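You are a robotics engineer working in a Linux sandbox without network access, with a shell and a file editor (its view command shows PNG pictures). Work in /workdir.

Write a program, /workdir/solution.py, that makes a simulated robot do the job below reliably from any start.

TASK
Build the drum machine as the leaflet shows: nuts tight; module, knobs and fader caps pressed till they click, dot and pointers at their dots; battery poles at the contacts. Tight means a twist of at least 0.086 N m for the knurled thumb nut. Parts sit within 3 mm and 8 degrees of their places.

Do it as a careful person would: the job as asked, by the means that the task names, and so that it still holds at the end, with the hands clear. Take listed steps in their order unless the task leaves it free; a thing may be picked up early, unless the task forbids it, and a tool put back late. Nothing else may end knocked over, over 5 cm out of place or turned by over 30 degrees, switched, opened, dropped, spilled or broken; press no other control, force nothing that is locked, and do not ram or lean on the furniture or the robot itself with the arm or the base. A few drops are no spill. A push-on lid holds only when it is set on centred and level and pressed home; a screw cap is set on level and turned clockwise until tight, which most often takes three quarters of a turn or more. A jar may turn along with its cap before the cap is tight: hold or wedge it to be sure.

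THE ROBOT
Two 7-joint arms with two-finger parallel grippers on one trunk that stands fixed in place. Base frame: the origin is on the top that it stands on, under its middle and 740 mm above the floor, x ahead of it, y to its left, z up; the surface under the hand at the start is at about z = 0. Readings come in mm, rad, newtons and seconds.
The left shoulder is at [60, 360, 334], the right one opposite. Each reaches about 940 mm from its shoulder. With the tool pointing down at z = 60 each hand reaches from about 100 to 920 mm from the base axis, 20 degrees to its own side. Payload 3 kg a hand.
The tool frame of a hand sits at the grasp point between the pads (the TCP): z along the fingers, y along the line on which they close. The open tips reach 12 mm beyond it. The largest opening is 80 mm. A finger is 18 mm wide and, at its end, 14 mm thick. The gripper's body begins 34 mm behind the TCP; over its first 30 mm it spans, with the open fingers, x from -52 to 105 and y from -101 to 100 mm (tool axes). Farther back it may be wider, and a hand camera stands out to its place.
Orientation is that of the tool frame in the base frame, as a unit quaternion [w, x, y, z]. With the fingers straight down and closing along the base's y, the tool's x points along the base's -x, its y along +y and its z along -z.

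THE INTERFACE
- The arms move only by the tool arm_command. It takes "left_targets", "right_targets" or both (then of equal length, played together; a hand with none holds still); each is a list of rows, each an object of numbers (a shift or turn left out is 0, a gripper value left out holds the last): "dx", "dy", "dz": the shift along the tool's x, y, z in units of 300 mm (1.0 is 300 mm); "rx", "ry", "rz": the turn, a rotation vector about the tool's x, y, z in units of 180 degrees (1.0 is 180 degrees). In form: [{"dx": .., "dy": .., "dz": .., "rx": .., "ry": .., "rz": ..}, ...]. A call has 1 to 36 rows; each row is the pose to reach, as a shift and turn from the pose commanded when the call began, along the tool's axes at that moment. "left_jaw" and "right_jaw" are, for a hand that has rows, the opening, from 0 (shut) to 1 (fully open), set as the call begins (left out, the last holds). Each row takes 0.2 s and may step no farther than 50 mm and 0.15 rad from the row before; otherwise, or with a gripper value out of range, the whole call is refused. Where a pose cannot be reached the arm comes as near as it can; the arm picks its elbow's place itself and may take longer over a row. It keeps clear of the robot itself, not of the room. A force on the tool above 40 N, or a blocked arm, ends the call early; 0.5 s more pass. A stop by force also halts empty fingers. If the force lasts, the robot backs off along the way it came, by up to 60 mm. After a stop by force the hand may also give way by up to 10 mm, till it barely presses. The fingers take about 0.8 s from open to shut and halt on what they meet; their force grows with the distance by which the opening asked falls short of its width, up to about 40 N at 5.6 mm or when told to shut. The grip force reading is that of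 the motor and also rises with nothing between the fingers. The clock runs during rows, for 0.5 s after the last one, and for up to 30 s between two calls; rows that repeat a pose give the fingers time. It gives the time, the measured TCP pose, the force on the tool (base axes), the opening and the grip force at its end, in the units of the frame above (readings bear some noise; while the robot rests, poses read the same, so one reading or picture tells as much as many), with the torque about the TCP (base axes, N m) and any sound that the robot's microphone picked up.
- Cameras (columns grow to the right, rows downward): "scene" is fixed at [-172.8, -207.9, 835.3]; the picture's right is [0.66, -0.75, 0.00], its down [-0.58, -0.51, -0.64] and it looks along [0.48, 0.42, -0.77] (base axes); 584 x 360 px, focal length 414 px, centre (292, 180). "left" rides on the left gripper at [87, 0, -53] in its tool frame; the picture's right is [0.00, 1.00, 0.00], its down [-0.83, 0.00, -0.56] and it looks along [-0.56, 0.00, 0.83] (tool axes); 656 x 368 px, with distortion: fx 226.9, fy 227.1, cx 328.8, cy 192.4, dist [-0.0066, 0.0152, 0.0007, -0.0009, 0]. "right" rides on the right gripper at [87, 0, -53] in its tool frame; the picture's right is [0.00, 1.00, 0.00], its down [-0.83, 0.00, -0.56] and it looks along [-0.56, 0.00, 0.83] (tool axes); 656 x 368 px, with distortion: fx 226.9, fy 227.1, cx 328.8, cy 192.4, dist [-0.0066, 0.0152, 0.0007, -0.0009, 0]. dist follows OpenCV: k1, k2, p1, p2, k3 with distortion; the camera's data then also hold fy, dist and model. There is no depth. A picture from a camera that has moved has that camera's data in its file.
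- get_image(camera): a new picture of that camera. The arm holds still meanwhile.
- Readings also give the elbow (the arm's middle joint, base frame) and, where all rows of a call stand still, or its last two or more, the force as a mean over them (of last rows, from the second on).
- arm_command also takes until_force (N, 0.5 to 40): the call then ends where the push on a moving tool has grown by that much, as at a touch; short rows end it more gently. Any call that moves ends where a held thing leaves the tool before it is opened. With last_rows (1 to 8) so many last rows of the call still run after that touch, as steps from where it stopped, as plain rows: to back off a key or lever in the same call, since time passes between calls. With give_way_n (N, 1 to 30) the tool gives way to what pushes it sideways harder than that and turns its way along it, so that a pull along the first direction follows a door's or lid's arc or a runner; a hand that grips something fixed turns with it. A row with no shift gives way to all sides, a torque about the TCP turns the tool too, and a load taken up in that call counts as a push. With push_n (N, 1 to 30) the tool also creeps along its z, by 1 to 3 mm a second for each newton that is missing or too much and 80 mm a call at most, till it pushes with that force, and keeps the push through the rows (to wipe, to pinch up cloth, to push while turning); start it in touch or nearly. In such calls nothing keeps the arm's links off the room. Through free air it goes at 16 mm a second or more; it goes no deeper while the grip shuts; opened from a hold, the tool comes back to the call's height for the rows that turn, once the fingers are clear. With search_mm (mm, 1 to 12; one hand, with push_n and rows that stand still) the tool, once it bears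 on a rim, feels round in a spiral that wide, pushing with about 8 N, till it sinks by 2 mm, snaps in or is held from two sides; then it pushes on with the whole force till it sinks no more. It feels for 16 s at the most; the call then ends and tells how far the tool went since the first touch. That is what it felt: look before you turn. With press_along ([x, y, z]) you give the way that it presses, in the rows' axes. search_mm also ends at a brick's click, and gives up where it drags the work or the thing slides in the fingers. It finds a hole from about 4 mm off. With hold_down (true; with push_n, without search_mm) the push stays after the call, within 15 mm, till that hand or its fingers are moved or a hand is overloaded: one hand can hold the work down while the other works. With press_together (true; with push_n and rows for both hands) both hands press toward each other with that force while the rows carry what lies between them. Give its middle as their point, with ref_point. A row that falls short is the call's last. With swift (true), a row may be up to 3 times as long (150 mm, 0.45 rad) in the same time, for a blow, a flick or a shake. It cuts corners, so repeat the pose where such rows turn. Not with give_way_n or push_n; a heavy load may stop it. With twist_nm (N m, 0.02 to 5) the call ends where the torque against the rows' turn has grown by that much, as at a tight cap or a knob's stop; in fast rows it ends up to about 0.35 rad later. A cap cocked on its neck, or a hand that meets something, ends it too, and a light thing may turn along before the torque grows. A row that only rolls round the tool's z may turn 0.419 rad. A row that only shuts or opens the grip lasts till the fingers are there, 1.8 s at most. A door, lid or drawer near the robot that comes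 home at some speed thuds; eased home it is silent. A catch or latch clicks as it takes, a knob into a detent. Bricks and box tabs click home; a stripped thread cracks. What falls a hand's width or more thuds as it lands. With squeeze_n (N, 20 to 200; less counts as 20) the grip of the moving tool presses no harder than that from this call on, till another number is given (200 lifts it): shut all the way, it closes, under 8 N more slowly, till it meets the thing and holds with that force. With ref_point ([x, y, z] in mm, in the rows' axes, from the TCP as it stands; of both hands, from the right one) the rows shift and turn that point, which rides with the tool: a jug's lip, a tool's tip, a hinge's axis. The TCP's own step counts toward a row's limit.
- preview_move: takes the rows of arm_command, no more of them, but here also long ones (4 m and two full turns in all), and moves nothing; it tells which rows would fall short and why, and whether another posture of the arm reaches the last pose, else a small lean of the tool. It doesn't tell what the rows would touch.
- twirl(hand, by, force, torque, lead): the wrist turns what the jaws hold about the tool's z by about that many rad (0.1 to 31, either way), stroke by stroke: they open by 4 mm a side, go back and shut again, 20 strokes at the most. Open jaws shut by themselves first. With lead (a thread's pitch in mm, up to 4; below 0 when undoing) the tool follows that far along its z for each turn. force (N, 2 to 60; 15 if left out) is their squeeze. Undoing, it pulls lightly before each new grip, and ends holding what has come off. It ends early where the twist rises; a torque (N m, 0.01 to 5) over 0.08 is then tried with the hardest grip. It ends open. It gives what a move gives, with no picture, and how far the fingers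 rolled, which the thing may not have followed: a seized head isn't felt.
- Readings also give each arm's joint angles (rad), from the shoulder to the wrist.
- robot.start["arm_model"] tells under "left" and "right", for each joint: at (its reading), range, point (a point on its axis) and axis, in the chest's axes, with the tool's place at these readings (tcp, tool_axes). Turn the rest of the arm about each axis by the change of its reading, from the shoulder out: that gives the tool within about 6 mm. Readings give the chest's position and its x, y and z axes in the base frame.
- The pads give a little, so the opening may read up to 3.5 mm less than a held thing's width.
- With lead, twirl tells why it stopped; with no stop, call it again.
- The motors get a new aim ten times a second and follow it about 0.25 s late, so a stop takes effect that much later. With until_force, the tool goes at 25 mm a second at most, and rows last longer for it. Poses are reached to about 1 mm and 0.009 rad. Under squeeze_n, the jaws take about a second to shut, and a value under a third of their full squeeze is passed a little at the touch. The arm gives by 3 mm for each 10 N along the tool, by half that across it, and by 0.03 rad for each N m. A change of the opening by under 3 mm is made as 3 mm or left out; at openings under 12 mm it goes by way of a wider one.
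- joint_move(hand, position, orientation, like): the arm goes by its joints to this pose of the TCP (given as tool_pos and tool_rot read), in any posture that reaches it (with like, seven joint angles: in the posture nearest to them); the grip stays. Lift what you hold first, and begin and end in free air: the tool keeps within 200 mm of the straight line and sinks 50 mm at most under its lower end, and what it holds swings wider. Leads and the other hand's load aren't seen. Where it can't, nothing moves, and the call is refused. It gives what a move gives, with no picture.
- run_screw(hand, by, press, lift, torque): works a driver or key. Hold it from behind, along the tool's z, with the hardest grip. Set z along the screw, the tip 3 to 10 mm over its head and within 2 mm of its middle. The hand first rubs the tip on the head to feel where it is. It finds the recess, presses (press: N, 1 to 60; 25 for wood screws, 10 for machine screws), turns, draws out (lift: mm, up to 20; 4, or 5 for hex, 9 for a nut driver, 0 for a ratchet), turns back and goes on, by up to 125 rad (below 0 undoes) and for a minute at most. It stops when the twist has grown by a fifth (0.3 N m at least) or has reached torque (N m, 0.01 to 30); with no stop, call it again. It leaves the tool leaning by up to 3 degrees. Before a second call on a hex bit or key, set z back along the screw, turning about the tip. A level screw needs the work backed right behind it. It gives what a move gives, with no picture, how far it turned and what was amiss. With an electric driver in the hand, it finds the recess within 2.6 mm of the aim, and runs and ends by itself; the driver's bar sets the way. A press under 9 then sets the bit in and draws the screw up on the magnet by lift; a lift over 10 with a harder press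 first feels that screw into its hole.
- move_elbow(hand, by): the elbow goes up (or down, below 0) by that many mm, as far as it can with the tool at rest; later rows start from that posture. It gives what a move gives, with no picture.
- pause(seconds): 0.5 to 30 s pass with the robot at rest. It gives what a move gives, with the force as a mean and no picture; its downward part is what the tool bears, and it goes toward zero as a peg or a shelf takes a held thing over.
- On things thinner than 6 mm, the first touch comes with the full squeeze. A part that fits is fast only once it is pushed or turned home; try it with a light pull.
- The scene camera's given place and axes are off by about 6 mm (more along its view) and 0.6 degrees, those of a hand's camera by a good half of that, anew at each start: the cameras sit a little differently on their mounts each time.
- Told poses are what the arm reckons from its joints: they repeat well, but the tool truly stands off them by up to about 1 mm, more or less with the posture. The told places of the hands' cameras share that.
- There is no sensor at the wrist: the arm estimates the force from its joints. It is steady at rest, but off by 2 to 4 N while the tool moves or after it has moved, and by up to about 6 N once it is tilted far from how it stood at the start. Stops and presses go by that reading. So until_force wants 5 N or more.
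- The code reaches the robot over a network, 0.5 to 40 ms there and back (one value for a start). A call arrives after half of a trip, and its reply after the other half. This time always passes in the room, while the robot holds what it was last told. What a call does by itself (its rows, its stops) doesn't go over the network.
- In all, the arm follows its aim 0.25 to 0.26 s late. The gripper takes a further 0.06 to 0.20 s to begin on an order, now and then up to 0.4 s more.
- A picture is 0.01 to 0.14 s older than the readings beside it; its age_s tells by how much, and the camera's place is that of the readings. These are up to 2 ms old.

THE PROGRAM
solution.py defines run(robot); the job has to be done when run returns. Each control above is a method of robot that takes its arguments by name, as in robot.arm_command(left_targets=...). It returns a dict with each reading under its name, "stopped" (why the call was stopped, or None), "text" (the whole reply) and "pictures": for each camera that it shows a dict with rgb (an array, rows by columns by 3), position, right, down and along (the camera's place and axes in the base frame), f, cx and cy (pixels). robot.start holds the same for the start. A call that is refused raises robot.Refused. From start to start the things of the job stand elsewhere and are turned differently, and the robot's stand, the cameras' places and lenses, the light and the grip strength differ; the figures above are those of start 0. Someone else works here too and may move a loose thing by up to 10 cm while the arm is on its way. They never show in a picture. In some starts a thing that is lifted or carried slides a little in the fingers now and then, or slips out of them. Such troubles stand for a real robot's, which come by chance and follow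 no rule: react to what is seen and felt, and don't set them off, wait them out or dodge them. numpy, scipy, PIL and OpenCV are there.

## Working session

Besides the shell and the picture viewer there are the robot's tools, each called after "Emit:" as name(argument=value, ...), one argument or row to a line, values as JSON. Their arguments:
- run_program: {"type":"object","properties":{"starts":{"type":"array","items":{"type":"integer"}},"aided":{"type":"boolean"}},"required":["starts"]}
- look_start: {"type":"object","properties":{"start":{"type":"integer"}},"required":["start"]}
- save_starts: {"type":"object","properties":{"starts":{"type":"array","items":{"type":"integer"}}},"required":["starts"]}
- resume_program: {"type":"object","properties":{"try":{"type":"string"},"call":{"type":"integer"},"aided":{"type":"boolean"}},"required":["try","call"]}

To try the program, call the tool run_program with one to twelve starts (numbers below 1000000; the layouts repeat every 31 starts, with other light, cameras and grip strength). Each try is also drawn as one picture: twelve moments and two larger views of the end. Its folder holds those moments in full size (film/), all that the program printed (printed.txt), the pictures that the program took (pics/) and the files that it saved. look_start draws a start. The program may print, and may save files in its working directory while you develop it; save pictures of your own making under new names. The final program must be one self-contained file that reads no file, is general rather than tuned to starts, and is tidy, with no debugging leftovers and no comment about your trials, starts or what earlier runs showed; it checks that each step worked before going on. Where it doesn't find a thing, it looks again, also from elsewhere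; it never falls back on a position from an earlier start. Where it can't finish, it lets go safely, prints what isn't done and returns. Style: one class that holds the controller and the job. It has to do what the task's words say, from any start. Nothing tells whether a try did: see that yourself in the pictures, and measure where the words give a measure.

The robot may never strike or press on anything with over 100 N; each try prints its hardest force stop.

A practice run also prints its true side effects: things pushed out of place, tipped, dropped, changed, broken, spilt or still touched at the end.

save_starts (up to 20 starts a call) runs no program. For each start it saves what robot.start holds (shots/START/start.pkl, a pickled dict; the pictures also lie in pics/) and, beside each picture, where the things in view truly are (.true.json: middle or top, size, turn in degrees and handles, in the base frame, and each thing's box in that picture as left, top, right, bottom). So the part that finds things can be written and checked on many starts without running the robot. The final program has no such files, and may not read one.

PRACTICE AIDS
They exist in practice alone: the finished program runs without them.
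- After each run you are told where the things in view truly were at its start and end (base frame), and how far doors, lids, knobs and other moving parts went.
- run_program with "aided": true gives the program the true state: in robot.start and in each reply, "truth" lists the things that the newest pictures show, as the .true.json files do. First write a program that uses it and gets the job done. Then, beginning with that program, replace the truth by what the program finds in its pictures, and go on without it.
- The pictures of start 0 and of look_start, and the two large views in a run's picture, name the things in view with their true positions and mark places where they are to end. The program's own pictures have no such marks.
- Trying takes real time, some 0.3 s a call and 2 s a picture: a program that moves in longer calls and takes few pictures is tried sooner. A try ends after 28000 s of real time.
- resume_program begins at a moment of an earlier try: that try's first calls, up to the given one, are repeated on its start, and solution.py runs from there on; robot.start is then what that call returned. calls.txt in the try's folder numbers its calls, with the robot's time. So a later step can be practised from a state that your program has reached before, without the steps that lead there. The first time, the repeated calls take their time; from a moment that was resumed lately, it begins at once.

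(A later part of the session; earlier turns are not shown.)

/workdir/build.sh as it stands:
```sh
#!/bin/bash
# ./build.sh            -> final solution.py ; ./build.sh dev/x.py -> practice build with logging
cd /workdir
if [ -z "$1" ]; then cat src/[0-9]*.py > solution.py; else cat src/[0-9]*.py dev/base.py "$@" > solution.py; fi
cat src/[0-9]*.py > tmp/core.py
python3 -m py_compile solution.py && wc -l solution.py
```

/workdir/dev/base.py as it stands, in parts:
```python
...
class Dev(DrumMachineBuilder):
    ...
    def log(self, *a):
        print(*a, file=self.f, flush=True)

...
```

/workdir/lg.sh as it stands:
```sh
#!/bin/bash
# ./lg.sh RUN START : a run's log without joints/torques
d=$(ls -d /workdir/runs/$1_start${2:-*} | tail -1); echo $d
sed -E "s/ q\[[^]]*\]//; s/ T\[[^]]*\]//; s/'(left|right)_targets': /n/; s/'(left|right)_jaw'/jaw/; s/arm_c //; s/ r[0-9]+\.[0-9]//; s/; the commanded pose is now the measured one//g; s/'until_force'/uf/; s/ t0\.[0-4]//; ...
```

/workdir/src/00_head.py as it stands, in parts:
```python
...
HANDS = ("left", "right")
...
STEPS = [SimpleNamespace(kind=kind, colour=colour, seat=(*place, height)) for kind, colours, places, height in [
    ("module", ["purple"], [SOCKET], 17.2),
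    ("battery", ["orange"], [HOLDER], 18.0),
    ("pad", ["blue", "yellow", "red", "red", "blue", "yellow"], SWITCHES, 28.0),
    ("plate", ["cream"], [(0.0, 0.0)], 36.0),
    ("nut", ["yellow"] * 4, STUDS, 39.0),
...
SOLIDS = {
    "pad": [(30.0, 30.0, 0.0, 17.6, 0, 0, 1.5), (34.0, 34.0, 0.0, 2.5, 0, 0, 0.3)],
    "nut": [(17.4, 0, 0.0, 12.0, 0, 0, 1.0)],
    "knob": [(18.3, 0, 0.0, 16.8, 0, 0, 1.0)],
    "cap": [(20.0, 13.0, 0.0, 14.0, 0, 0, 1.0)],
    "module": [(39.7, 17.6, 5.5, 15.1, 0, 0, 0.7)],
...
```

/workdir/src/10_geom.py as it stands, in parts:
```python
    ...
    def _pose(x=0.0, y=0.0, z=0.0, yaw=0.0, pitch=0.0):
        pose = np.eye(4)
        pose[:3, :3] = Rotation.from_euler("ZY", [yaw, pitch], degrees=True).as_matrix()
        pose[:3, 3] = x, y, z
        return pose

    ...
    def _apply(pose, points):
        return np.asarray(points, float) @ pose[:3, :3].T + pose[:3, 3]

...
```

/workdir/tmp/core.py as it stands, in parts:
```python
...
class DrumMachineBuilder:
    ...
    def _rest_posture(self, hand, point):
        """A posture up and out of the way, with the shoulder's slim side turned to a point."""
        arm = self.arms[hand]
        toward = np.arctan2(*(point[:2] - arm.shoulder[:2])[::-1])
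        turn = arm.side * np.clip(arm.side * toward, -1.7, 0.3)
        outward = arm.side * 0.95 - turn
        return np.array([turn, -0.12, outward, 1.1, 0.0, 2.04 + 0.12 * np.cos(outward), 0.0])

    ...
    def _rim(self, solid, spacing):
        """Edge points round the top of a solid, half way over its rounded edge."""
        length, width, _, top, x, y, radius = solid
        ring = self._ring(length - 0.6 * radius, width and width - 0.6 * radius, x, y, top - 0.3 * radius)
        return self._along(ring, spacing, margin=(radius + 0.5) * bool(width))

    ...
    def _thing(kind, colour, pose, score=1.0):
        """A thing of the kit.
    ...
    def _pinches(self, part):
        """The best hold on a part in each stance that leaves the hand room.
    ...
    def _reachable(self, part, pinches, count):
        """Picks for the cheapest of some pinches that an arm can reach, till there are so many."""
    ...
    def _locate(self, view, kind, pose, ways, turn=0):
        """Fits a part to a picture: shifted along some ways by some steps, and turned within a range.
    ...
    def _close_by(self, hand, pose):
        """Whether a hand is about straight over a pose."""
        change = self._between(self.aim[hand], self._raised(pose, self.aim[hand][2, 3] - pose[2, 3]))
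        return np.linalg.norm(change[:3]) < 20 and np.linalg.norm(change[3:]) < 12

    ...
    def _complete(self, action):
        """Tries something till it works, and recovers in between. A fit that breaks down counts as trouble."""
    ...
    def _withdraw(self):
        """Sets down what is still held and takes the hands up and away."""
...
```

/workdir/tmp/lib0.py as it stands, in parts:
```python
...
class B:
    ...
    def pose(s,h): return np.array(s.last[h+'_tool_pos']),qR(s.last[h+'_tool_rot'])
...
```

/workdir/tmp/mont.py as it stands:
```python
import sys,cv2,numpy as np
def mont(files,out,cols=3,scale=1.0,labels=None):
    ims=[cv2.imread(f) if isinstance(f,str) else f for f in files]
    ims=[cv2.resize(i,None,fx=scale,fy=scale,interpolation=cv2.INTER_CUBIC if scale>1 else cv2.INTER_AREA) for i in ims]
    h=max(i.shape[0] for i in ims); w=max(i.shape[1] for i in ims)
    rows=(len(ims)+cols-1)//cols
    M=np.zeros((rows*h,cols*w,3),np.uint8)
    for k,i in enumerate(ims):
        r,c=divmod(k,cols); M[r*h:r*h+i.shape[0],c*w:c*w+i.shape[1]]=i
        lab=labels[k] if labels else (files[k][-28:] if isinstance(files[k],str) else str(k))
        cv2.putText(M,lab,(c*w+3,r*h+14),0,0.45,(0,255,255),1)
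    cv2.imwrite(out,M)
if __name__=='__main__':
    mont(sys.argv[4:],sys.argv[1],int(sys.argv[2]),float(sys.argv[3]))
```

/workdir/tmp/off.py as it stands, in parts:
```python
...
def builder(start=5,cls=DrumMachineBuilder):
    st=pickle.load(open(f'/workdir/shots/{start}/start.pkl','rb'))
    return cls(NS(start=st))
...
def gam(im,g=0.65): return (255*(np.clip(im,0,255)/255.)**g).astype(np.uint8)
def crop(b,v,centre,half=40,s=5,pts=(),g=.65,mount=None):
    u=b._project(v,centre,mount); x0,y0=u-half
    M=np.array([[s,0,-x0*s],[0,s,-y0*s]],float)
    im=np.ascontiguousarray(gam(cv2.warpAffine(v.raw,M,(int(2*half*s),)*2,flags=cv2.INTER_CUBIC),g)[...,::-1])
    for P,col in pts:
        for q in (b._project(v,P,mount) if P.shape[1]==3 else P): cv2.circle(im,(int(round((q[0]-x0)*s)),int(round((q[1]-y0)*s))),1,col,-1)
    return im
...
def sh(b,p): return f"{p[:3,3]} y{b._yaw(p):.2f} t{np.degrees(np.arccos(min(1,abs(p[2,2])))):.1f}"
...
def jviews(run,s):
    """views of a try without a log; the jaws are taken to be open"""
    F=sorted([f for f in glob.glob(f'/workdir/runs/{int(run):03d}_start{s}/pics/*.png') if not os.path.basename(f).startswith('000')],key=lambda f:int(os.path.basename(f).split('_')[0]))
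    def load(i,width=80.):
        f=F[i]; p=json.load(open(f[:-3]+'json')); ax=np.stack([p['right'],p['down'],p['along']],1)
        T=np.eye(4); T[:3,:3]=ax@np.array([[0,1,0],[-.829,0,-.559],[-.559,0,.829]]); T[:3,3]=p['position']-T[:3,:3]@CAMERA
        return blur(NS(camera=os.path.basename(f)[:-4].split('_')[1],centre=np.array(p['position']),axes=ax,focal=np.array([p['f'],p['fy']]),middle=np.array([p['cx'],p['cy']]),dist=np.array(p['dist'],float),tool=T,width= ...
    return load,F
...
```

View /workdir/tmp/a.png

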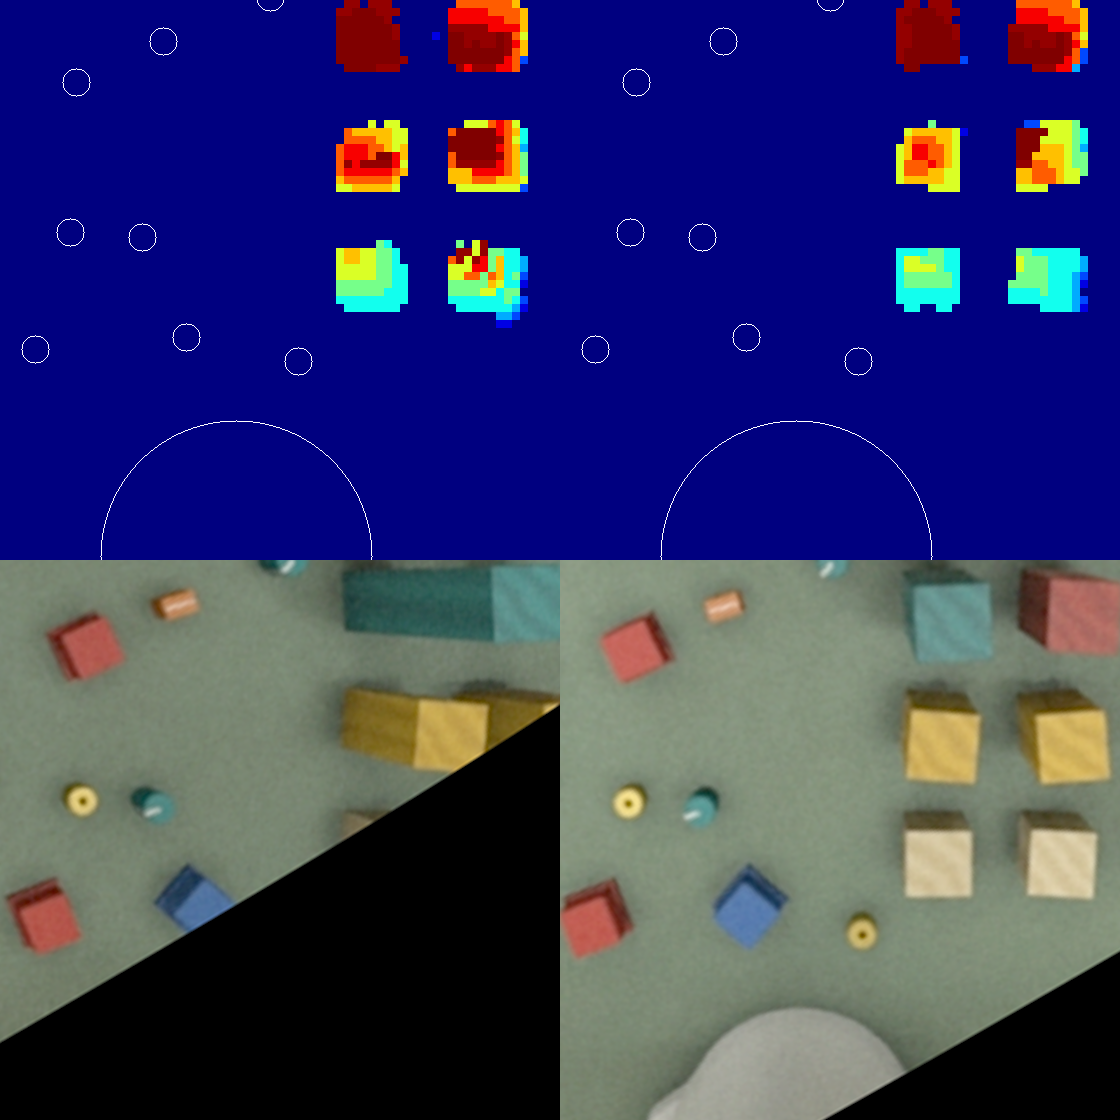

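```bash
cd /workdir/tmp && cat > t204.py <<'E'
from off import *
load,F=jviews(52,1008); b=builder(16); vars(b).update(pickle.load(open('w1008.pkl','rb')))
ims=[]
for i,f in enumerate(F):
    if os.path.basename(f) in('616_left.png','1013_left.png'):
        v=load(i,36.6); print(f,sh(b,v.tool))
        nut=min(b.loose,key=lambda p:np.linalg.norm(p.pose[:2,3]-[183,-398]))
        n=b._thing('nut','yellow',b._pose(183,-398.5))
        fit=b._locate(v,'nut',n.pose,[(way,np.arange(-13,14)) for way in np.eye(3)[:2]],30)
        print(fit.share,fit.pose[:3,3])
        ims.append(np.hstack([gam(v.raw)[...,::-1],crop(b,v,fit.pose[:3,3]+[0,0,8],46,4,[(b._apply(fit.pose,b._rim(SOLIDS['nut'][0],1.5)[:,:3]),(0,0,255))])]))
cv2.imwrite('a.png',np.vstack(ims))
E
python3 t204.py; grep -n "" ../runs/052_start1008/calls.txt | sed -n '552,600p' | awk '{printf "%s:%s ", $2,substr($4,1,5)}'; echo; awk '{printf "%s:%s:%s ", $1,$2,substr($4,1,5)}' ../runs/052_start1008/calls.txt | tr ' ' '\n' | awk -F: '$1>=505 && $1<=545 || $1>=880 && $1<=925' | tr '\n' ' '
```

```text
/workdir/runs/052_start1008/pics/616_left.png [ 212.65 -398.3    93.55] y179.93 t20.2
1.0 [ 182.22 -398.28    0.  ]
/workdir/runs/052_start1008/pics/1013_left.png [ 212.11 -398.41   94.48] y-179.75 t20.1
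1.0 [ 181.75 -398.19    0.  ]
986.1:joint 989.1:joint 991.9:joint 994.2:joint 996.8:joint 999.3:joint 1001.6:joint 1002.5:arm_c 1003.2:arm_c 1003.2:get_i 1004.6:arm_c 1005.3:arm_c 1008.0:joint 1010.6:joint 1013.1:joint 1016.8:joint 1017.9:joint 1018.9:arm_c 1019.6:arm_c 1019.6:get_i 1020.7:arm_c 1021.8:joint 1025.5:joint 1028.0:joint 1030.6:joint 1033.1:joint 1035.5:joint 1036.5:arm_c 1037.2:arm_c 1037.2:get_i 1038.3:arm_c 1042.4:arm_c 1044.1:arm_c 1044.8:arm_c 1044.8:get_i 1046.4:arm_c 1049.6:arm_c 1050.3:arm_c 1050.3:get_i 1052.5:arm_c 1055.7:joint 1058.1:joint 1059.2:arm_c 1059.9:arm_c 1059.9:get_i 1064.1:arm_c 1065.2:arm_c 1066.0:arm_c 1066.0:get_i 
505:908.8:arm_c 506:909.5:arm_c 507:909.5:get_i 508:911.1:arm_c 509:914.0:arm_c 510:914.7:arm_c 511:914.7:get_i 512:919.0:arm_c 513:920.4:arm_c 514:921.3:arm_c 515:922.0:arm_c 516:922.0:get_i 517:925.2:arm_c 518:926.3:arm_c 519:927.0:arm_c 520:927.0:get_i 521:930.6:arm_c 522:932.5:joint 523:933.8:arm_c 524:935.9:joint 525:937.2:joint 526:937.9:arm_c 527:938.6:arm_c 528:938.6:get_i 529:940.0:arm_c 530:944.6:joint 531:947.2:joint 532:950.4:joint 533:953.0:joint 534:956.5:joint 535:958.0:joint 536:959.3:joint 537:961.0:joint 538:961.9:joint 539:964.1:arm_c 540:964.9:arm_c 541:964.9:get_i 542:968.1:arm_c 543:969.1:arm_c 544:970.4:arm_c 545:971.7:arm_c 880:1511.6:get_i 881:1512.5:arm_c 882:1513.7:joint 883:1516.8:joint 884:1520.3:arm_c 885:1521.0:arm_c 886:1521.0:get_i 887:1522.5:arm_c 888:1527.1:joint 889:1529.6:joint 890:1532.8:joint 891:1535.4:joint 892:1538.4:joint 893:1539.9:joint 894:1541.1:joint 895:1542.0:joint 896:1542.9:joint 897:1544.9:arm_c 898:1545.6:arm_c 899:1545.6:get_i 900:1548.9:arm_c 901:1549.8:arm_c 902:1551.1:arm_c 903:1552.6:arm_c 904:1555.7:joint 905:1558.0:arm_c 906:1560.5:arm_c 907:1561.4:arm_c 908:1562.9:arm_c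 909:1564.6:arm_c 910:1565.3:arm_c 911:1568.8:joint 912:1571.9:joint 913:1574.2:joint 914:1577.7:joint 915:1581.0:joint 916:1584.7:joint 917:1585.8:joint 918:1586.8:arm_c 919:1587.5:arm_c 920:1587.5:get_i 921:1588.6:arm_c 922:1589.7:joint 923:1593.3:joint 924:1595.9:joint 925:1598.5:joint 
```

View /workdir/tmp/a.png

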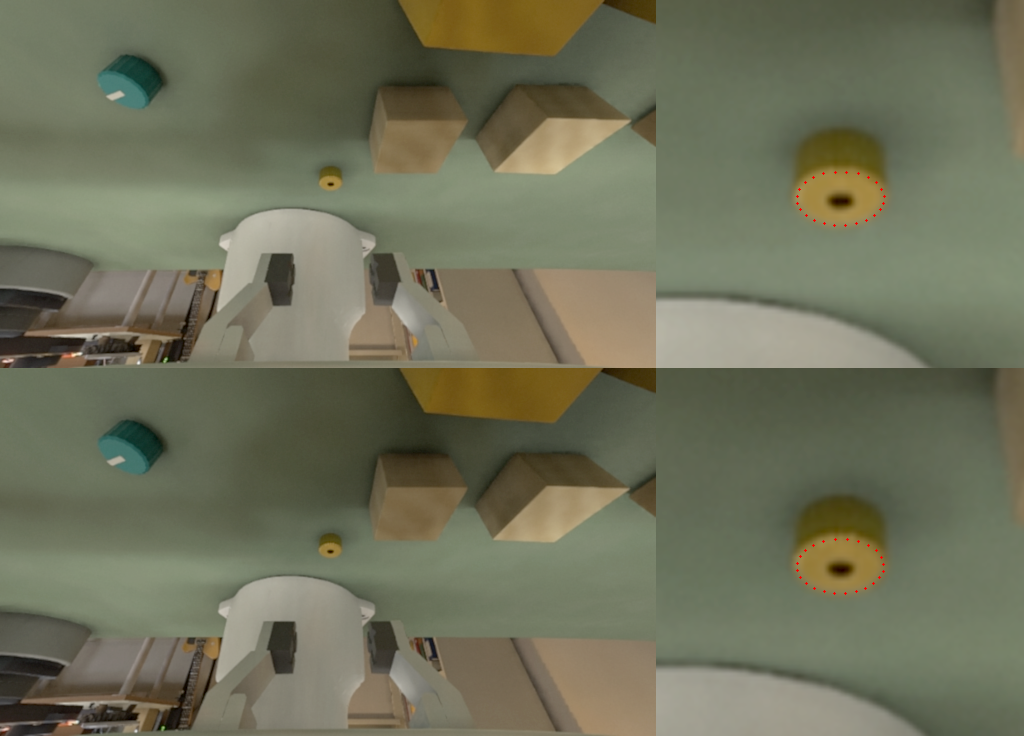

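```bash
cd /workdir/tmp && cat > t205.py <<'E'
from off import *
import time
b=builder(16); vars(b).update(pickle.load(open('w1008.pkl','rb')))
b.state=dict(b.state)
for h in HANDS: b.state[h+'_joint angles']=(b._rest_posture(h,np.array([183,-398.]))*b.arms[h].signs).tolist()
nut=min(b.loose,key=lambda p:np.linalg.norm(p.pose[:2,3]-[183,-398]))
b.loose=[p for p in b.loose if p.kind in('knob','cap') or p is nut]; b.done=STEPS[:12]
for x in (182,184):
  for berth,lee in ((20,0),(16,2),(12,4),(12,6),(16,6),(20,6),(24,6)):
    nut.pose=b._pose(x,-398.5); b.berth,b.leeway=berth,lee
    t=time.time(); P=b._pinches(nut); R=b._reachable(nut,P,100)
    print(x,berth,lee,len(P),len(R),'%.1fs'%(time.time()-t),[(r.hand[0],sh(b,nut.pose@r.grip)[-14:],round(r.opening),round(float(r.cost),1),round(float(r.gap))) for r in R[:5]])
E
python3 t205.py; cd ..; ./lg.sh 049 264 | grep -n "would meet" | cut -c1-420 | head -12; grep -h "would meet" runs/0[345]*/log.txt | grep -o "would meet [a-z' ]*" | sort | uniq -c
```

```text
182 20 0 0 0 1.7s []
182 16 2 1 1 1.8s [('l', ' y180.00 t27.0', 29, 13.6, 52)]
182 12 4 3 5 1.8s [('l', ' y180.00 t27.0', 29, 12.6, 52), ('l', ' y180.00 t20.0', 29, 13.8, 41), ('l', 'y-165.00 t20.0', 51, 17.8, 37), ('r', ' y180.00 t20.0', 29, 25.7, 35), ('r', 'y-165.00 t20.0', 51, 29.3, 32)]
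182 12 6 5 6 1.9s [('l', ' y180.00 t27.0', 29, 11.7, 52), ('l', ' y180.00 t20.0', 29, 13.7, 41), ('l', 'y-165.00 t20.0', 51, 17.4, 36), ('l', 'y-165.00 t27.0', 51, 20.9, 48), ('r', ' y180.00 t20.0', 29, 25.5, 35)]
182 16 6 2 3 1.8s [('l', ' y180.00 t27.0', 29, 13.0, 52), ('l', ' y180.00 t20.0', 29, 14.1, 46), ('r', ' y180.00 t20.0', 29, 25.9, 40)]
182 20 6 0 0 1.7s []
182 24 6 0 0 1.8s []
184 20 0 0 0 1.7s []
184 16 2 0 0 1.9s []
184 12 4 2 3 1.8s [('l', ' y180.00 t20.0', 29, 12.5, 41), ('l', ' y180.00 t27.0', 29, 17.4, 48), ('r', ' y180.00 t20.0', 29, 24.2, 36)]
184 12 6 5 7 1.9s [('l', ' y180.00 t20.0', 29, 12.3, 41), ('l', ' y180.00 t27.0', 29, 13.1, 54), ('l', 'y-165.00 t12.0', 75, 18.9, 31), ('l', ' y135.00 t12.0', 75, 21.8, 29), ('r', ' y180.00 t20.0', 29, 24.0, 36)]
184 16 6 2 3 1.9s [('l', ' y180.00 t27.0', 29, 13.1, 54), ('l', ' y180.00 t20.0', 29, 13.8, 48), ('r', ' y180.00 t20.0', 29, 25.4, 42)]
184 20 6 1 1 1.8s [('l', ' y180.00 t27.0', 29, 13.8, 55)]
184 24 6 0 0 1.8s []
718: #424 l {n2} -> [271.7 -380.5 123.2] y172.1 F[1.4, 0.4, 0.6] w36.8 g0.0 t814 left hand out of reach, approached as far as the arm can: row 1 (row 1: the arm would meet the other arm; short by 18.0 mm and 0.087 rad)
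723: #426 l {n2} -> [263.6 -386.5 119.4] y157.7 F[2.4, 0.6, 0.3] w36.8 g0.0 t817 left hand out of reach, approached as far as the arm can: row 1 (row 1: the arm would meet the other arm; short by 14.0 mm and 0.087 rad)
725: #427 l {n3} -> [263.6 -386.5 119.4] y157.7 F[2.4, 0.4, 0.3] w36.8 g0.1 t818 left hand out of reach, approached as far as the arm can: row 1 (row 1: the arm would meet the other arm; short by 11.0 mm and 0.122 rad)
733: #433 l {n8} -> [276.3 -397.3 149.9] y21.4 t1.1 F[1.9, 0.6, -0.3] w36.8 g0.1 t831 left hand out of reach, approached as far as the arm can: row 7 (row 7: the arm would meet the other arm; short by 9.0 mm and 0.07 rad)
737: #437 l {n9} -> [263.7 -388. 109. ] y-119.7 t1.5 F[0.8, -0.1, -0.8] w36.8 g0.1 t839 left hand out of reach, approached as far as the arm can: row 7 (row 7: the arm would meet the other arm; short by 4.0 mm and 0.07 rad)
     48 would meet the other arm
    304 would meet the robot's body
```

```bash
cd /workdir/tmp && sed -i 's/for berth,lee in ((20,0).*/for berth,lee in ((12,8),(16,8),(20,8),(12,10),(16,10),(20,10),(16,12),(20,12)):/' t205.py && python3 t205.py; cat > ../dev/e24.py <<'E'


class H(E):
    """Only the nut that stands closest to a base is fetched."""

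    def build(self):
        self._complete(self._survey)
        nut = min((p for p in self.loose if p.kind == 'nut'), key=lambda p: np.linalg.norm(p.pose[:2, 3] - [60, -360]))
        self.steps = [STEPS[12]]
        self._complete(self._attempt)

    def _of_sort(self, sort, things):
        found = super()._of_sort(sort, things)
        if sort[0] == 'nut' and things is self.loose:
            found = [p for p in found if np.linalg.norm(p.pose[:2, 3] - [183, -398]) < 40]
        return found

    def _relent(self):
        super()._relent(); self.log('RELENT', self.berth, self.leeway, len(self.barred))

    def _hover(self, pick):
        r = super()._hover(pick)
        self.log('  HOVERED', r, self.berth, self.leeway, pick.part.pose[:3, 3], self._close_by(pick.hand, pick.part.pose @ pick.grip))
        return r

    def _set_down(self, hand, spots):
        super()._set_down(hand, spots)
        self.log('SET DOWN'); self._withdraw()
        raise RuntimeError('relayed')


JOB = H
E
cd .. && ./build.sh dev/xlib.py dev/full.py dev/e24.py
```

```text
182 12 8 7 9 2.0s [('l', ' y180.00 t27.0', 29, 11.5, 52), ('l', ' y180.00 t20.0', 29, 13.5, 41), ('l', 'y-165.00 t20.0', 29, 14.6, 37), ('l', ' y165.00 t20.0', 75, 17.4, 42), ('l', 'y-165.00 t27.0', 51, 20.6, 48)]
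182 16 8 5 7 2.0s [('l', ' y180.00 t27.0', 29, 11.7, 57), ('l', ' y180.00 t20.0', 29, 13.7, 46), ('l', ' y165.00 t20.0', 75, 18.4, 49), ('l', 'y-165.00 t20.0', 75, 18.8, 45), ('r', ' y180.00 t20.0', 29, 25.4, 40)]
182 20 8 3 3 1.8s [('l', ' y180.00 t27.0', 29, 11.7, 57), ('l', ' y165.00 t20.0', 75, 18.9, 49), ('r', ' y165.00 t20.0', 75, 30.6, 43)]
182 12 10 12 14 2.0s [('l', ' y180.00 t27.0', 29, 10.8, 57), ('l', ' y180.00 t20.0', 29, 13.5, 41), ('l', 'y-165.00 t27.0', 29, 14.1, 49), ('l', 'y-165.00 t20.0', 29, 14.4, 37), ('l', ' y165.00 t20.0', 75, 17.1, 42)]
182 16 10 11 13 2.0s [('l', ' y180.00 t27.0', 29, 10.8, 57), ('l', ' y180.00 t20.0', 29, 13.5, 46), ('l', 'y-165.00 t27.0', 29, 14.2, 49), ('l', 'y-165.00 t20.0', 51, 15.1, 42), ('l', ' y165.00 t20.0', 75, 17.4, 49)]
182 20 10 5 5 1.8s [('l', ' y180.00 t27.0', 29, 11.4, 57), ('l', 'y-165.00 t20.0', 75, 17.1, 49), ('l', ' y165.00 t20.0', 75, 18.6, 49), ('r', 'y-165.00 t20.0', 75, 28.4, 45), ('r', ' y165.00 t20.0', 75, 30.3, 43)]
182 16 12 11 13 2.0s [('l', ' y180.00 t27.0', 29, 10.0, 57), ('l', ' y180.00 t20.0', 29, 13.4, 46), ('l', 'y-165.00 t27.0', 29, 14.0, 49), ('l', 'y-165.00 t20.0', 29, 14.9, 42), ('l', ' y165.00 t20.0', 75, 17.1, 49)]
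182 20 12 6 7 1.8s [('l', ' y180.00 t27.0', 29, 11.3, 57), ('l', 'y-165.00 t20.0', 75, 16.2, 48), ('l', ' y180.00 t20.0', 51, 17.2, 49), ('l', ' y165.00 t20.0', 75, 18.4, 49), ('r', 'y-165.00 t20.0', 75, 27.1, 44)]
184 12 8 7 10 1.8s [('l', ' y180.00 t20.0', 29, 12.2, 41), ('l', ' y180.00 t27.0', 29, 12.6, 52), ('l', 'y-165.00 t20.0', 24, 15.9, 39), ('l', ' y165.00 t20.0', 75, 16.9, 44), ('l', 'y-165.00 t12.0', 75, 18.5, 31)]
184 16 8 5 7 1.8s [('l', ' y180.00 t27.0', 29, 12.2, 54), ('l', ' y180.00 t20.0', 29, 12.9, 48), ('l', ' y165.00 t20.0', 75, 17.6, 45), ('l', 'y-165.00 t20.0', 51, 18.0, 40), ('r', ' y180.00 t20.0', 29, 24.5, 42)]
184 20 8 3 2 1.9s [('l', ' y180.00 t27.0', 29, 13.6, 55), ('l', ' y165.00 t20.0', 75, 17.9, 51)]
184 12 10 13 15 2.2s [('l', ' y180.00 t27.0', 29, 11.7, 52), ('l', ' y180.00 t20.0', 29, 12.1, 41), ('l', 'y-165.00 t20.0', 29, 13.6, 38), ('l', ' y165.00 t20.0', 75, 15.9, 44), ('l', 'y-165.00 t12.0', 75, 18.3, 31)]
184 16 10 11 13 2.1s [('l', ' y180.00 t27.0', 29, 12.0, 54), ('l', ' y180.00 t20.0', 29, 12.5, 48), ('l', ' y165.00 t20.0', 75, 17.4, 45), ('l', 'y-165.00 t20.0', 51, 17.6, 40), ('l', 'y-165.00 t12.0', 75, 19.9, 38)]
184 20 10 5 3 1.8s [('l', ' y180.00 t27.0', 29, 12.5, 60), ('l', ' y165.00 t20.0', 75, 17.6, 51), ('r', ' y135.00 t20.0', 51, 28.3, 45)]
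184 16 12 13 14 2.2s [('l', ' y180.00 t27.0', 29, 11.4, 59), ('l', ' y180.00 t20.0', 29, 12.4, 48), ('l', 'y-165.00 t27.0', 29, 12.9, 50), ('l', 'y-165.00 t20.0', 29, 14.1, 44), ('l', ' y165.00 t20.0', 75, 17.2, 45)]
184 20 12 8 8 2.0s [('l', ' y180.00 t27.0', 29, 11.4, 59), ('l', 'y-165.00 t20.0', 51, 16.0, 45), ('l', 'y-165.00 t27.0', 51, 17.0, 56), ('l', ' y180.00 t20.0', 51, 17.1, 51), ('l', ' y165.00 t20.0', 75, 17.4, 51)]
2598 solution.py
```

Emit:
run_program(
  starts=[1008,357,388,419],
  aided=true,
)

```text
start 1008: the program ran to its end; ended at 368 s after 242 calls; force stops 0; side effects: none; picture: runs/053_start1008/film.png
truly, at the start (base frame, mm): drum machine case middle [314.0, -26.0, 26.0], turned -82.0 degrees; square battery middle [482.0, 86.0, 9.0], turned -117.0 degrees; red drum pad middle [357.0, -260.0, 9.0], turned -65.0 degrees; blue drum pad middle [526.0, -336.0, 9.0], turned 127.0 degrees; yellow drum pad middle [470.0, 19.0, 9.0], turned 84.0 degrees; blue drum pad middle [197.0, -329.0, 9.0], turned 139.0 degrees; yellow drum pad middle [481.0, -95.0, 9.0], turned 41.0 degrees; red drum pad middle [190.0, -235.0, 9.0], turned -69.0 degrees; face plate middle [295.0, 256.0, 9.0], turned -146.0 degrees; sound module middle [494.0, 246.0, 8.0], turned -65.0 degrees; knurled thumb nut middle [114.0, -188.0, 6.0], turned -61.0 degrees; knurled thumb nut middle [263.0, -256.0, 6.0], turned 3.0 degrees; knurled thumb nut middle [277.0, -192.0, 6.0], turned 73.0 degrees; knurled thumb nut middle [183.0, -398.0, 6.0], turned 75.0 degrees; black pointer knob middle [341.0, -188.0, 9.0], turned 29.0 degrees; teal pointer knob middle [260.0, -300.0, 9.0], turned 19.0 degrees
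truly, at the end (base frame, mm): drum machine case middle [314.0, -26.0, 26.0], turned -82.0 degrees; square battery middle [482.0, 86.0, 9.0], turned -117.0 degrees; red drum pad middle [357.0, -260.0, 9.0], turned -65.0 degrees; blue drum pad middle [526.0, -336.0, 9.0], turned 127.0 degrees; yellow drum pad middle [470.0, 19.0, 9.0], turned 84.0 degrees; blue drum pad middle [197.0, -329.0, 9.0], turned 139.0 degrees; yellow drum pad middle [481.0, -95.0, 9.0], turned 41.0 degrees; red drum pad middle [190.0, -235.0, 9.0], turned -69.0 degrees; face plate middle [295.0, 256.0, 9.0], turned -146.0 degrees; sound module middle [494.0, 246.0, 8.0], turned -65.0 degrees; knurled thumb nut middle [114.0, -188.0, 6.0], turned -61.0 degrees; knurled thumb nut middle [263.0, -256.0, 6.0], turned 3.0 degrees; knurled thumb nut middle [277.0, -192.0, 6.0], turned 73.0 degrees; knurled thumb nut middle [421.0, -220.0, 6.0], turned 103.0 degrees; black pointer knob middle [341.0, -188.0, 9.0], turned 29.0 degrees; teal pointer knob middle [260.0, -300.0, 9.0], turned 19.0 degrees
^^^^^^^^^^^^^^^^^
  File "solution.py", line 2595, in _set_down
    raise RuntimeError('relayed')
RuntimeError: relayed

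start 357: the program ran to its end; ended at 1377 s after 832 calls; force stops 0; side effects: none; picture: runs/053_start357/film.png
truly, at the start (base frame, mm): drum machine case middle [314.0, -26.0, 26.0], turned -82.0 degrees; square battery middle [482.0, 86.0, 9.0], turned -118.0 degrees; red drum pad middle [356.0, -260.0, 9.0], turned -65.0 degrees; blue drum pad middle [526.0, -337.0, 9.0], turned 127.0 degrees; yellow drum pad middle [470.0, 19.0, 9.0], turned 84.0 degrees; blue drum pad middle [197.0, -329.0, 9.0], turned 139.0 degrees; yellow drum pad middle [481.0, -95.0, 9.0], turned 41.0 degrees; red drum pad middle [190.0, -235.0, 9.0], turned -69.0 degrees; face plate middle [295.0, 256.0, 9.0], turned -146.0 degrees; sound module middle [494.0, 246.0, 8.0], turned -65.0 degrees; black pointer knob middle [340.0, -188.0, 9.0], turned 29.0 degrees; black pointer knob middle [461.0, -295.0, 9.0], turned -28.0 degrees; teal pointer knob middle [410.0, -380.0, 9.0], turned 49.0 degrees; fader cap middle [468.0, -168.0, 7.0], turned 60.0 degrees; fader cap middle [382.0, -314.0, 7.0], turned -72.0 degrees; brown block middle [460.0, -443.0, 55.0], turned -90.0 degrees
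truly, at the end (base frame, mm): drum machine case middle [314.0, -26.0, 26.0], turned -82.0 degrees; square battery middle [482.0, 86.0, 9.0], turned -118.0 degrees; red drum pad middle [356.0, -260.0, 9.0], turned -65.0 degrees; blue drum pad middle [526.0, -337.0, 9.0], turned 127.0 degrees; yellow drum pad middle [470.0, 19.0, 9.0], turned 84.0 degrees; blue drum pad middle [197.0, -329.0, 9.0], turned 139.0 degrees; yellow drum pad middle [481.0, -95.0, 9.0], turned 41.0 degrees; red drum pad middle [190.0, -235.0, 9.0], turned -69.0 degrees; face plate middle [295.0, 256.0, 9.0], turned -146.0 degrees; sound module middle [494.0, 246.0, 8.0], turned -65.0 degrees; knurled thumb nut middle [114.0, -188.0, 6.0], turned -61.0 degrees; knurled thumb nut middle [263.0, -256.0, 6.0], turned 3.0 degrees; knurled thumb nut middle [277.0, -192.0, 6.0], turned 73.0 degrees; knurled thumb nut middle [183.0, -399.0, 6.0], turned 75.0 degrees; black pointer knob middle [340.0, -188.0, 9.0], turned 29.0 degrees; teal pointer knob middle [260.0, -301.0, 9.0], turned 19.0 degrees
truly, parts that move: flat card box right side turns from 90 (shut) to 0 (open) degrees: 0 at the start, 0 to 0 on the way, 0 at the end
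n bring the {step.kind} to its seat")
<run_path>.DrumMachineBuilder.Trouble: neither hand can bring the nut to its seat

start 388: the program ran to its end; ended at 356 s after 225 calls; force stops 0; side effects: none; picture: runs/053_start388/film.png
truly, at the start (base frame, mm): drum machine case middle [314.0, -26.0, 26.0], turned -82.0 degrees; square battery middle [482.0, 86.0, 9.0], turned -118.0 degrees; red drum pad middle [356.0, -260.0, 9.0], turned -65.0 degrees; blue drum pad middle [526.0, -337.0, 9.0], turned 127.0 degrees; yellow drum pad middle [470.0, 19.0, 9.0], turned 84.0 degrees; blue drum pad middle [197.0, -329.0, 9.0], turned 139.0 degrees; yellow drum pad middle [481.0, -95.0, 9.0], turned 41.0 degrees; red drum pad middle [190.0, -235.0, 9.0], turned -69.0 degrees; face plate middle [295.0, 256.0, 9.0], turned -146.0 degrees; sound module middle [494.0, 246.0, 8.0], turned -65.0 degrees; knurled thumb nut middle [114.0, -188.0, 6.0], turned -61.0 degrees; knurled thumb nut middle [263.0, -256.0, 6.0], turned 3.0 degrees; knurled thumb nut middle [277.0, -192.0, 6.0], turned 73.0 degrees; black pointer knob middle [340.0, -188.0, 9.0], turned 29.0 degrees; teal pointer knob middle [260.0, -301.0, 9.0], turned 19.0 degrees; black pointer knob middle [461.0, -295.0, 9.0], turned -28.0 degrees
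truly, at the end (base frame, mm): drum machine case middle [314.0, -26.0, 26.0], turned -82.0 degrees; square battery middle [482.0, 86.0, 9.0], turned -118.0 degrees; red drum pad middle [356.0, -260.0, 9.0], turned -65.0 degrees; blue drum pad middle [526.0, -337.0, 9.0], turned 127.0 degrees; yellow drum pad middle [470.0, 19.0, 9.0], turned 84.0 degrees; blue drum pad middle [197.0, -329.0, 9.0], turned 139.0 degrees; yellow drum pad middle [481.0, -95.0, 9.0], turned 41.0 degrees; red drum pad middle [190.0, -235.0, 9.0], turned -69.0 degrees; face plate middle [295.0, 256.0, 9.0], turned -146.0 degrees; sound module middle [494.0, 246.0, 8.0], turned -65.0 degrees; knurled thumb nut middle [114.0, -188.0, 6.0], turned -61.0 degrees; knurled thumb nut middle [263.0, -256.0, 6.0], turned 3.0 degrees; knurled thumb nut middle [277.0, -192.0, 6.0], turned 73.0 degrees; knurled thumb nut middle [421.0, -220.0, 6.0], turned 80.0 degrees; black pointer knob middle [340.0, -188.0, 9.0], turned 29.0 degrees; teal pointer knob middle [260.0, -301.0, 9.0], turned 19.0 degrees
^^^^^^^^^^^^^^^^^
  File "solution.py", line 2595, in _set_down
    raise RuntimeError('relayed')
RuntimeError: relayed

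start 419: the program ran to its end; ended at 494 s after 295 calls; force stops 0; side effects: none; picture: runs/053_start419/film.png
truly, at the start (base frame, mm): drum machine case middle [314.0, -26.0, 26.0], turned -82.0 degrees; square battery middle [482.0, 86.0, 9.0], turned -118.0 degrees; red drum pad middle [356.0, -260.0, 9.0], turned -65.0 degrees; blue drum pad middle [526.0, -337.0, 9.0], turned 127.0 degrees; yellow drum pad middle [470.0, 19.0, 9.0], turned 84.0 degrees; blue drum pad middle [197.0, -329.0, 9.0], turned 139.0 degrees; yellow drum pad middle [481.0, -95.0, 9.0], turned 41.0 degrees; red drum pad middle [190.0, -235.0, 9.0], turned -69.0 degrees; face plate middle [295.0, 256.0, 9.0], turned -146.0 degrees; sound module middle [494.0, 246.0, 8.0], turned -65.0 degrees; knurled thumb nut middle [114.0, -188.0, 6.0], turned -61.0 degrees; knurled thumb nut middle [263.0, -256.0, 6.0], turned 3.0 degrees; knurled thumb nut middle [277.0, -192.0, 6.0], turned 73.0 degrees; black pointer knob middle [340.0, -188.0, 9.0], turned 29.0 degrees; teal pointer knob middle [260.0, -301.0, 9.0], turned 19.0 degrees; black pointer knob middle [461.0, -295.0, 9.0], turned -28.0 degrees
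truly, at the end (base frame, mm): drum machine case middle [314.0, -26.0, 26.0], turned -82.0 degrees; square battery middle [482.0, 86.0, 9.0], turned -118.0 degrees; red drum pad middle [356.0, -260.0, 9.0], turned -65.0 degrees; blue drum pad middle [526.0, -337.0, 9.0], turned 127.0 degrees; yellow drum pad middle [470.0, 19.0, 9.0], turned 84.0 degrees; blue drum pad middle [197.0, -329.0, 9.0], turned 139.0 degrees; yellow drum pad middle [481.0, -95.0, 9.0], turned 41.0 degrees; red drum pad middle [190.0, -235.0, 9.0], turned -69.0 degrees; face plate middle [295.0, 256.0, 9.0], turned -146.0 degrees; sound module middle [494.0, 246.0, 8.0], turned -65.0 degrees; knurled thumb nut middle [114.0, -188.0, 6.0], turned -61.0 degrees; knurled thumb nut middle [263.0, -256.0, 6.0], turned 3.0 degrees; knurled thumb nut middle [277.0, -192.0, 6.0], turned 73.0 degrees; knurled thumb nut middle [421.0, -220.0, 6.0], turned 104.0 degrees; black pointer knob middle [340.0, -188.0, 9.0], turned 29.0 degrees; teal pointer knob middle [260.0, -301.0, 9.0], turned 19.0 degrees
^^^^^^^^^^^^^^^^^
  File "solution.py", line 2595, in _set_down
    raise RuntimeError('relayed')
RuntimeError: relayed
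```

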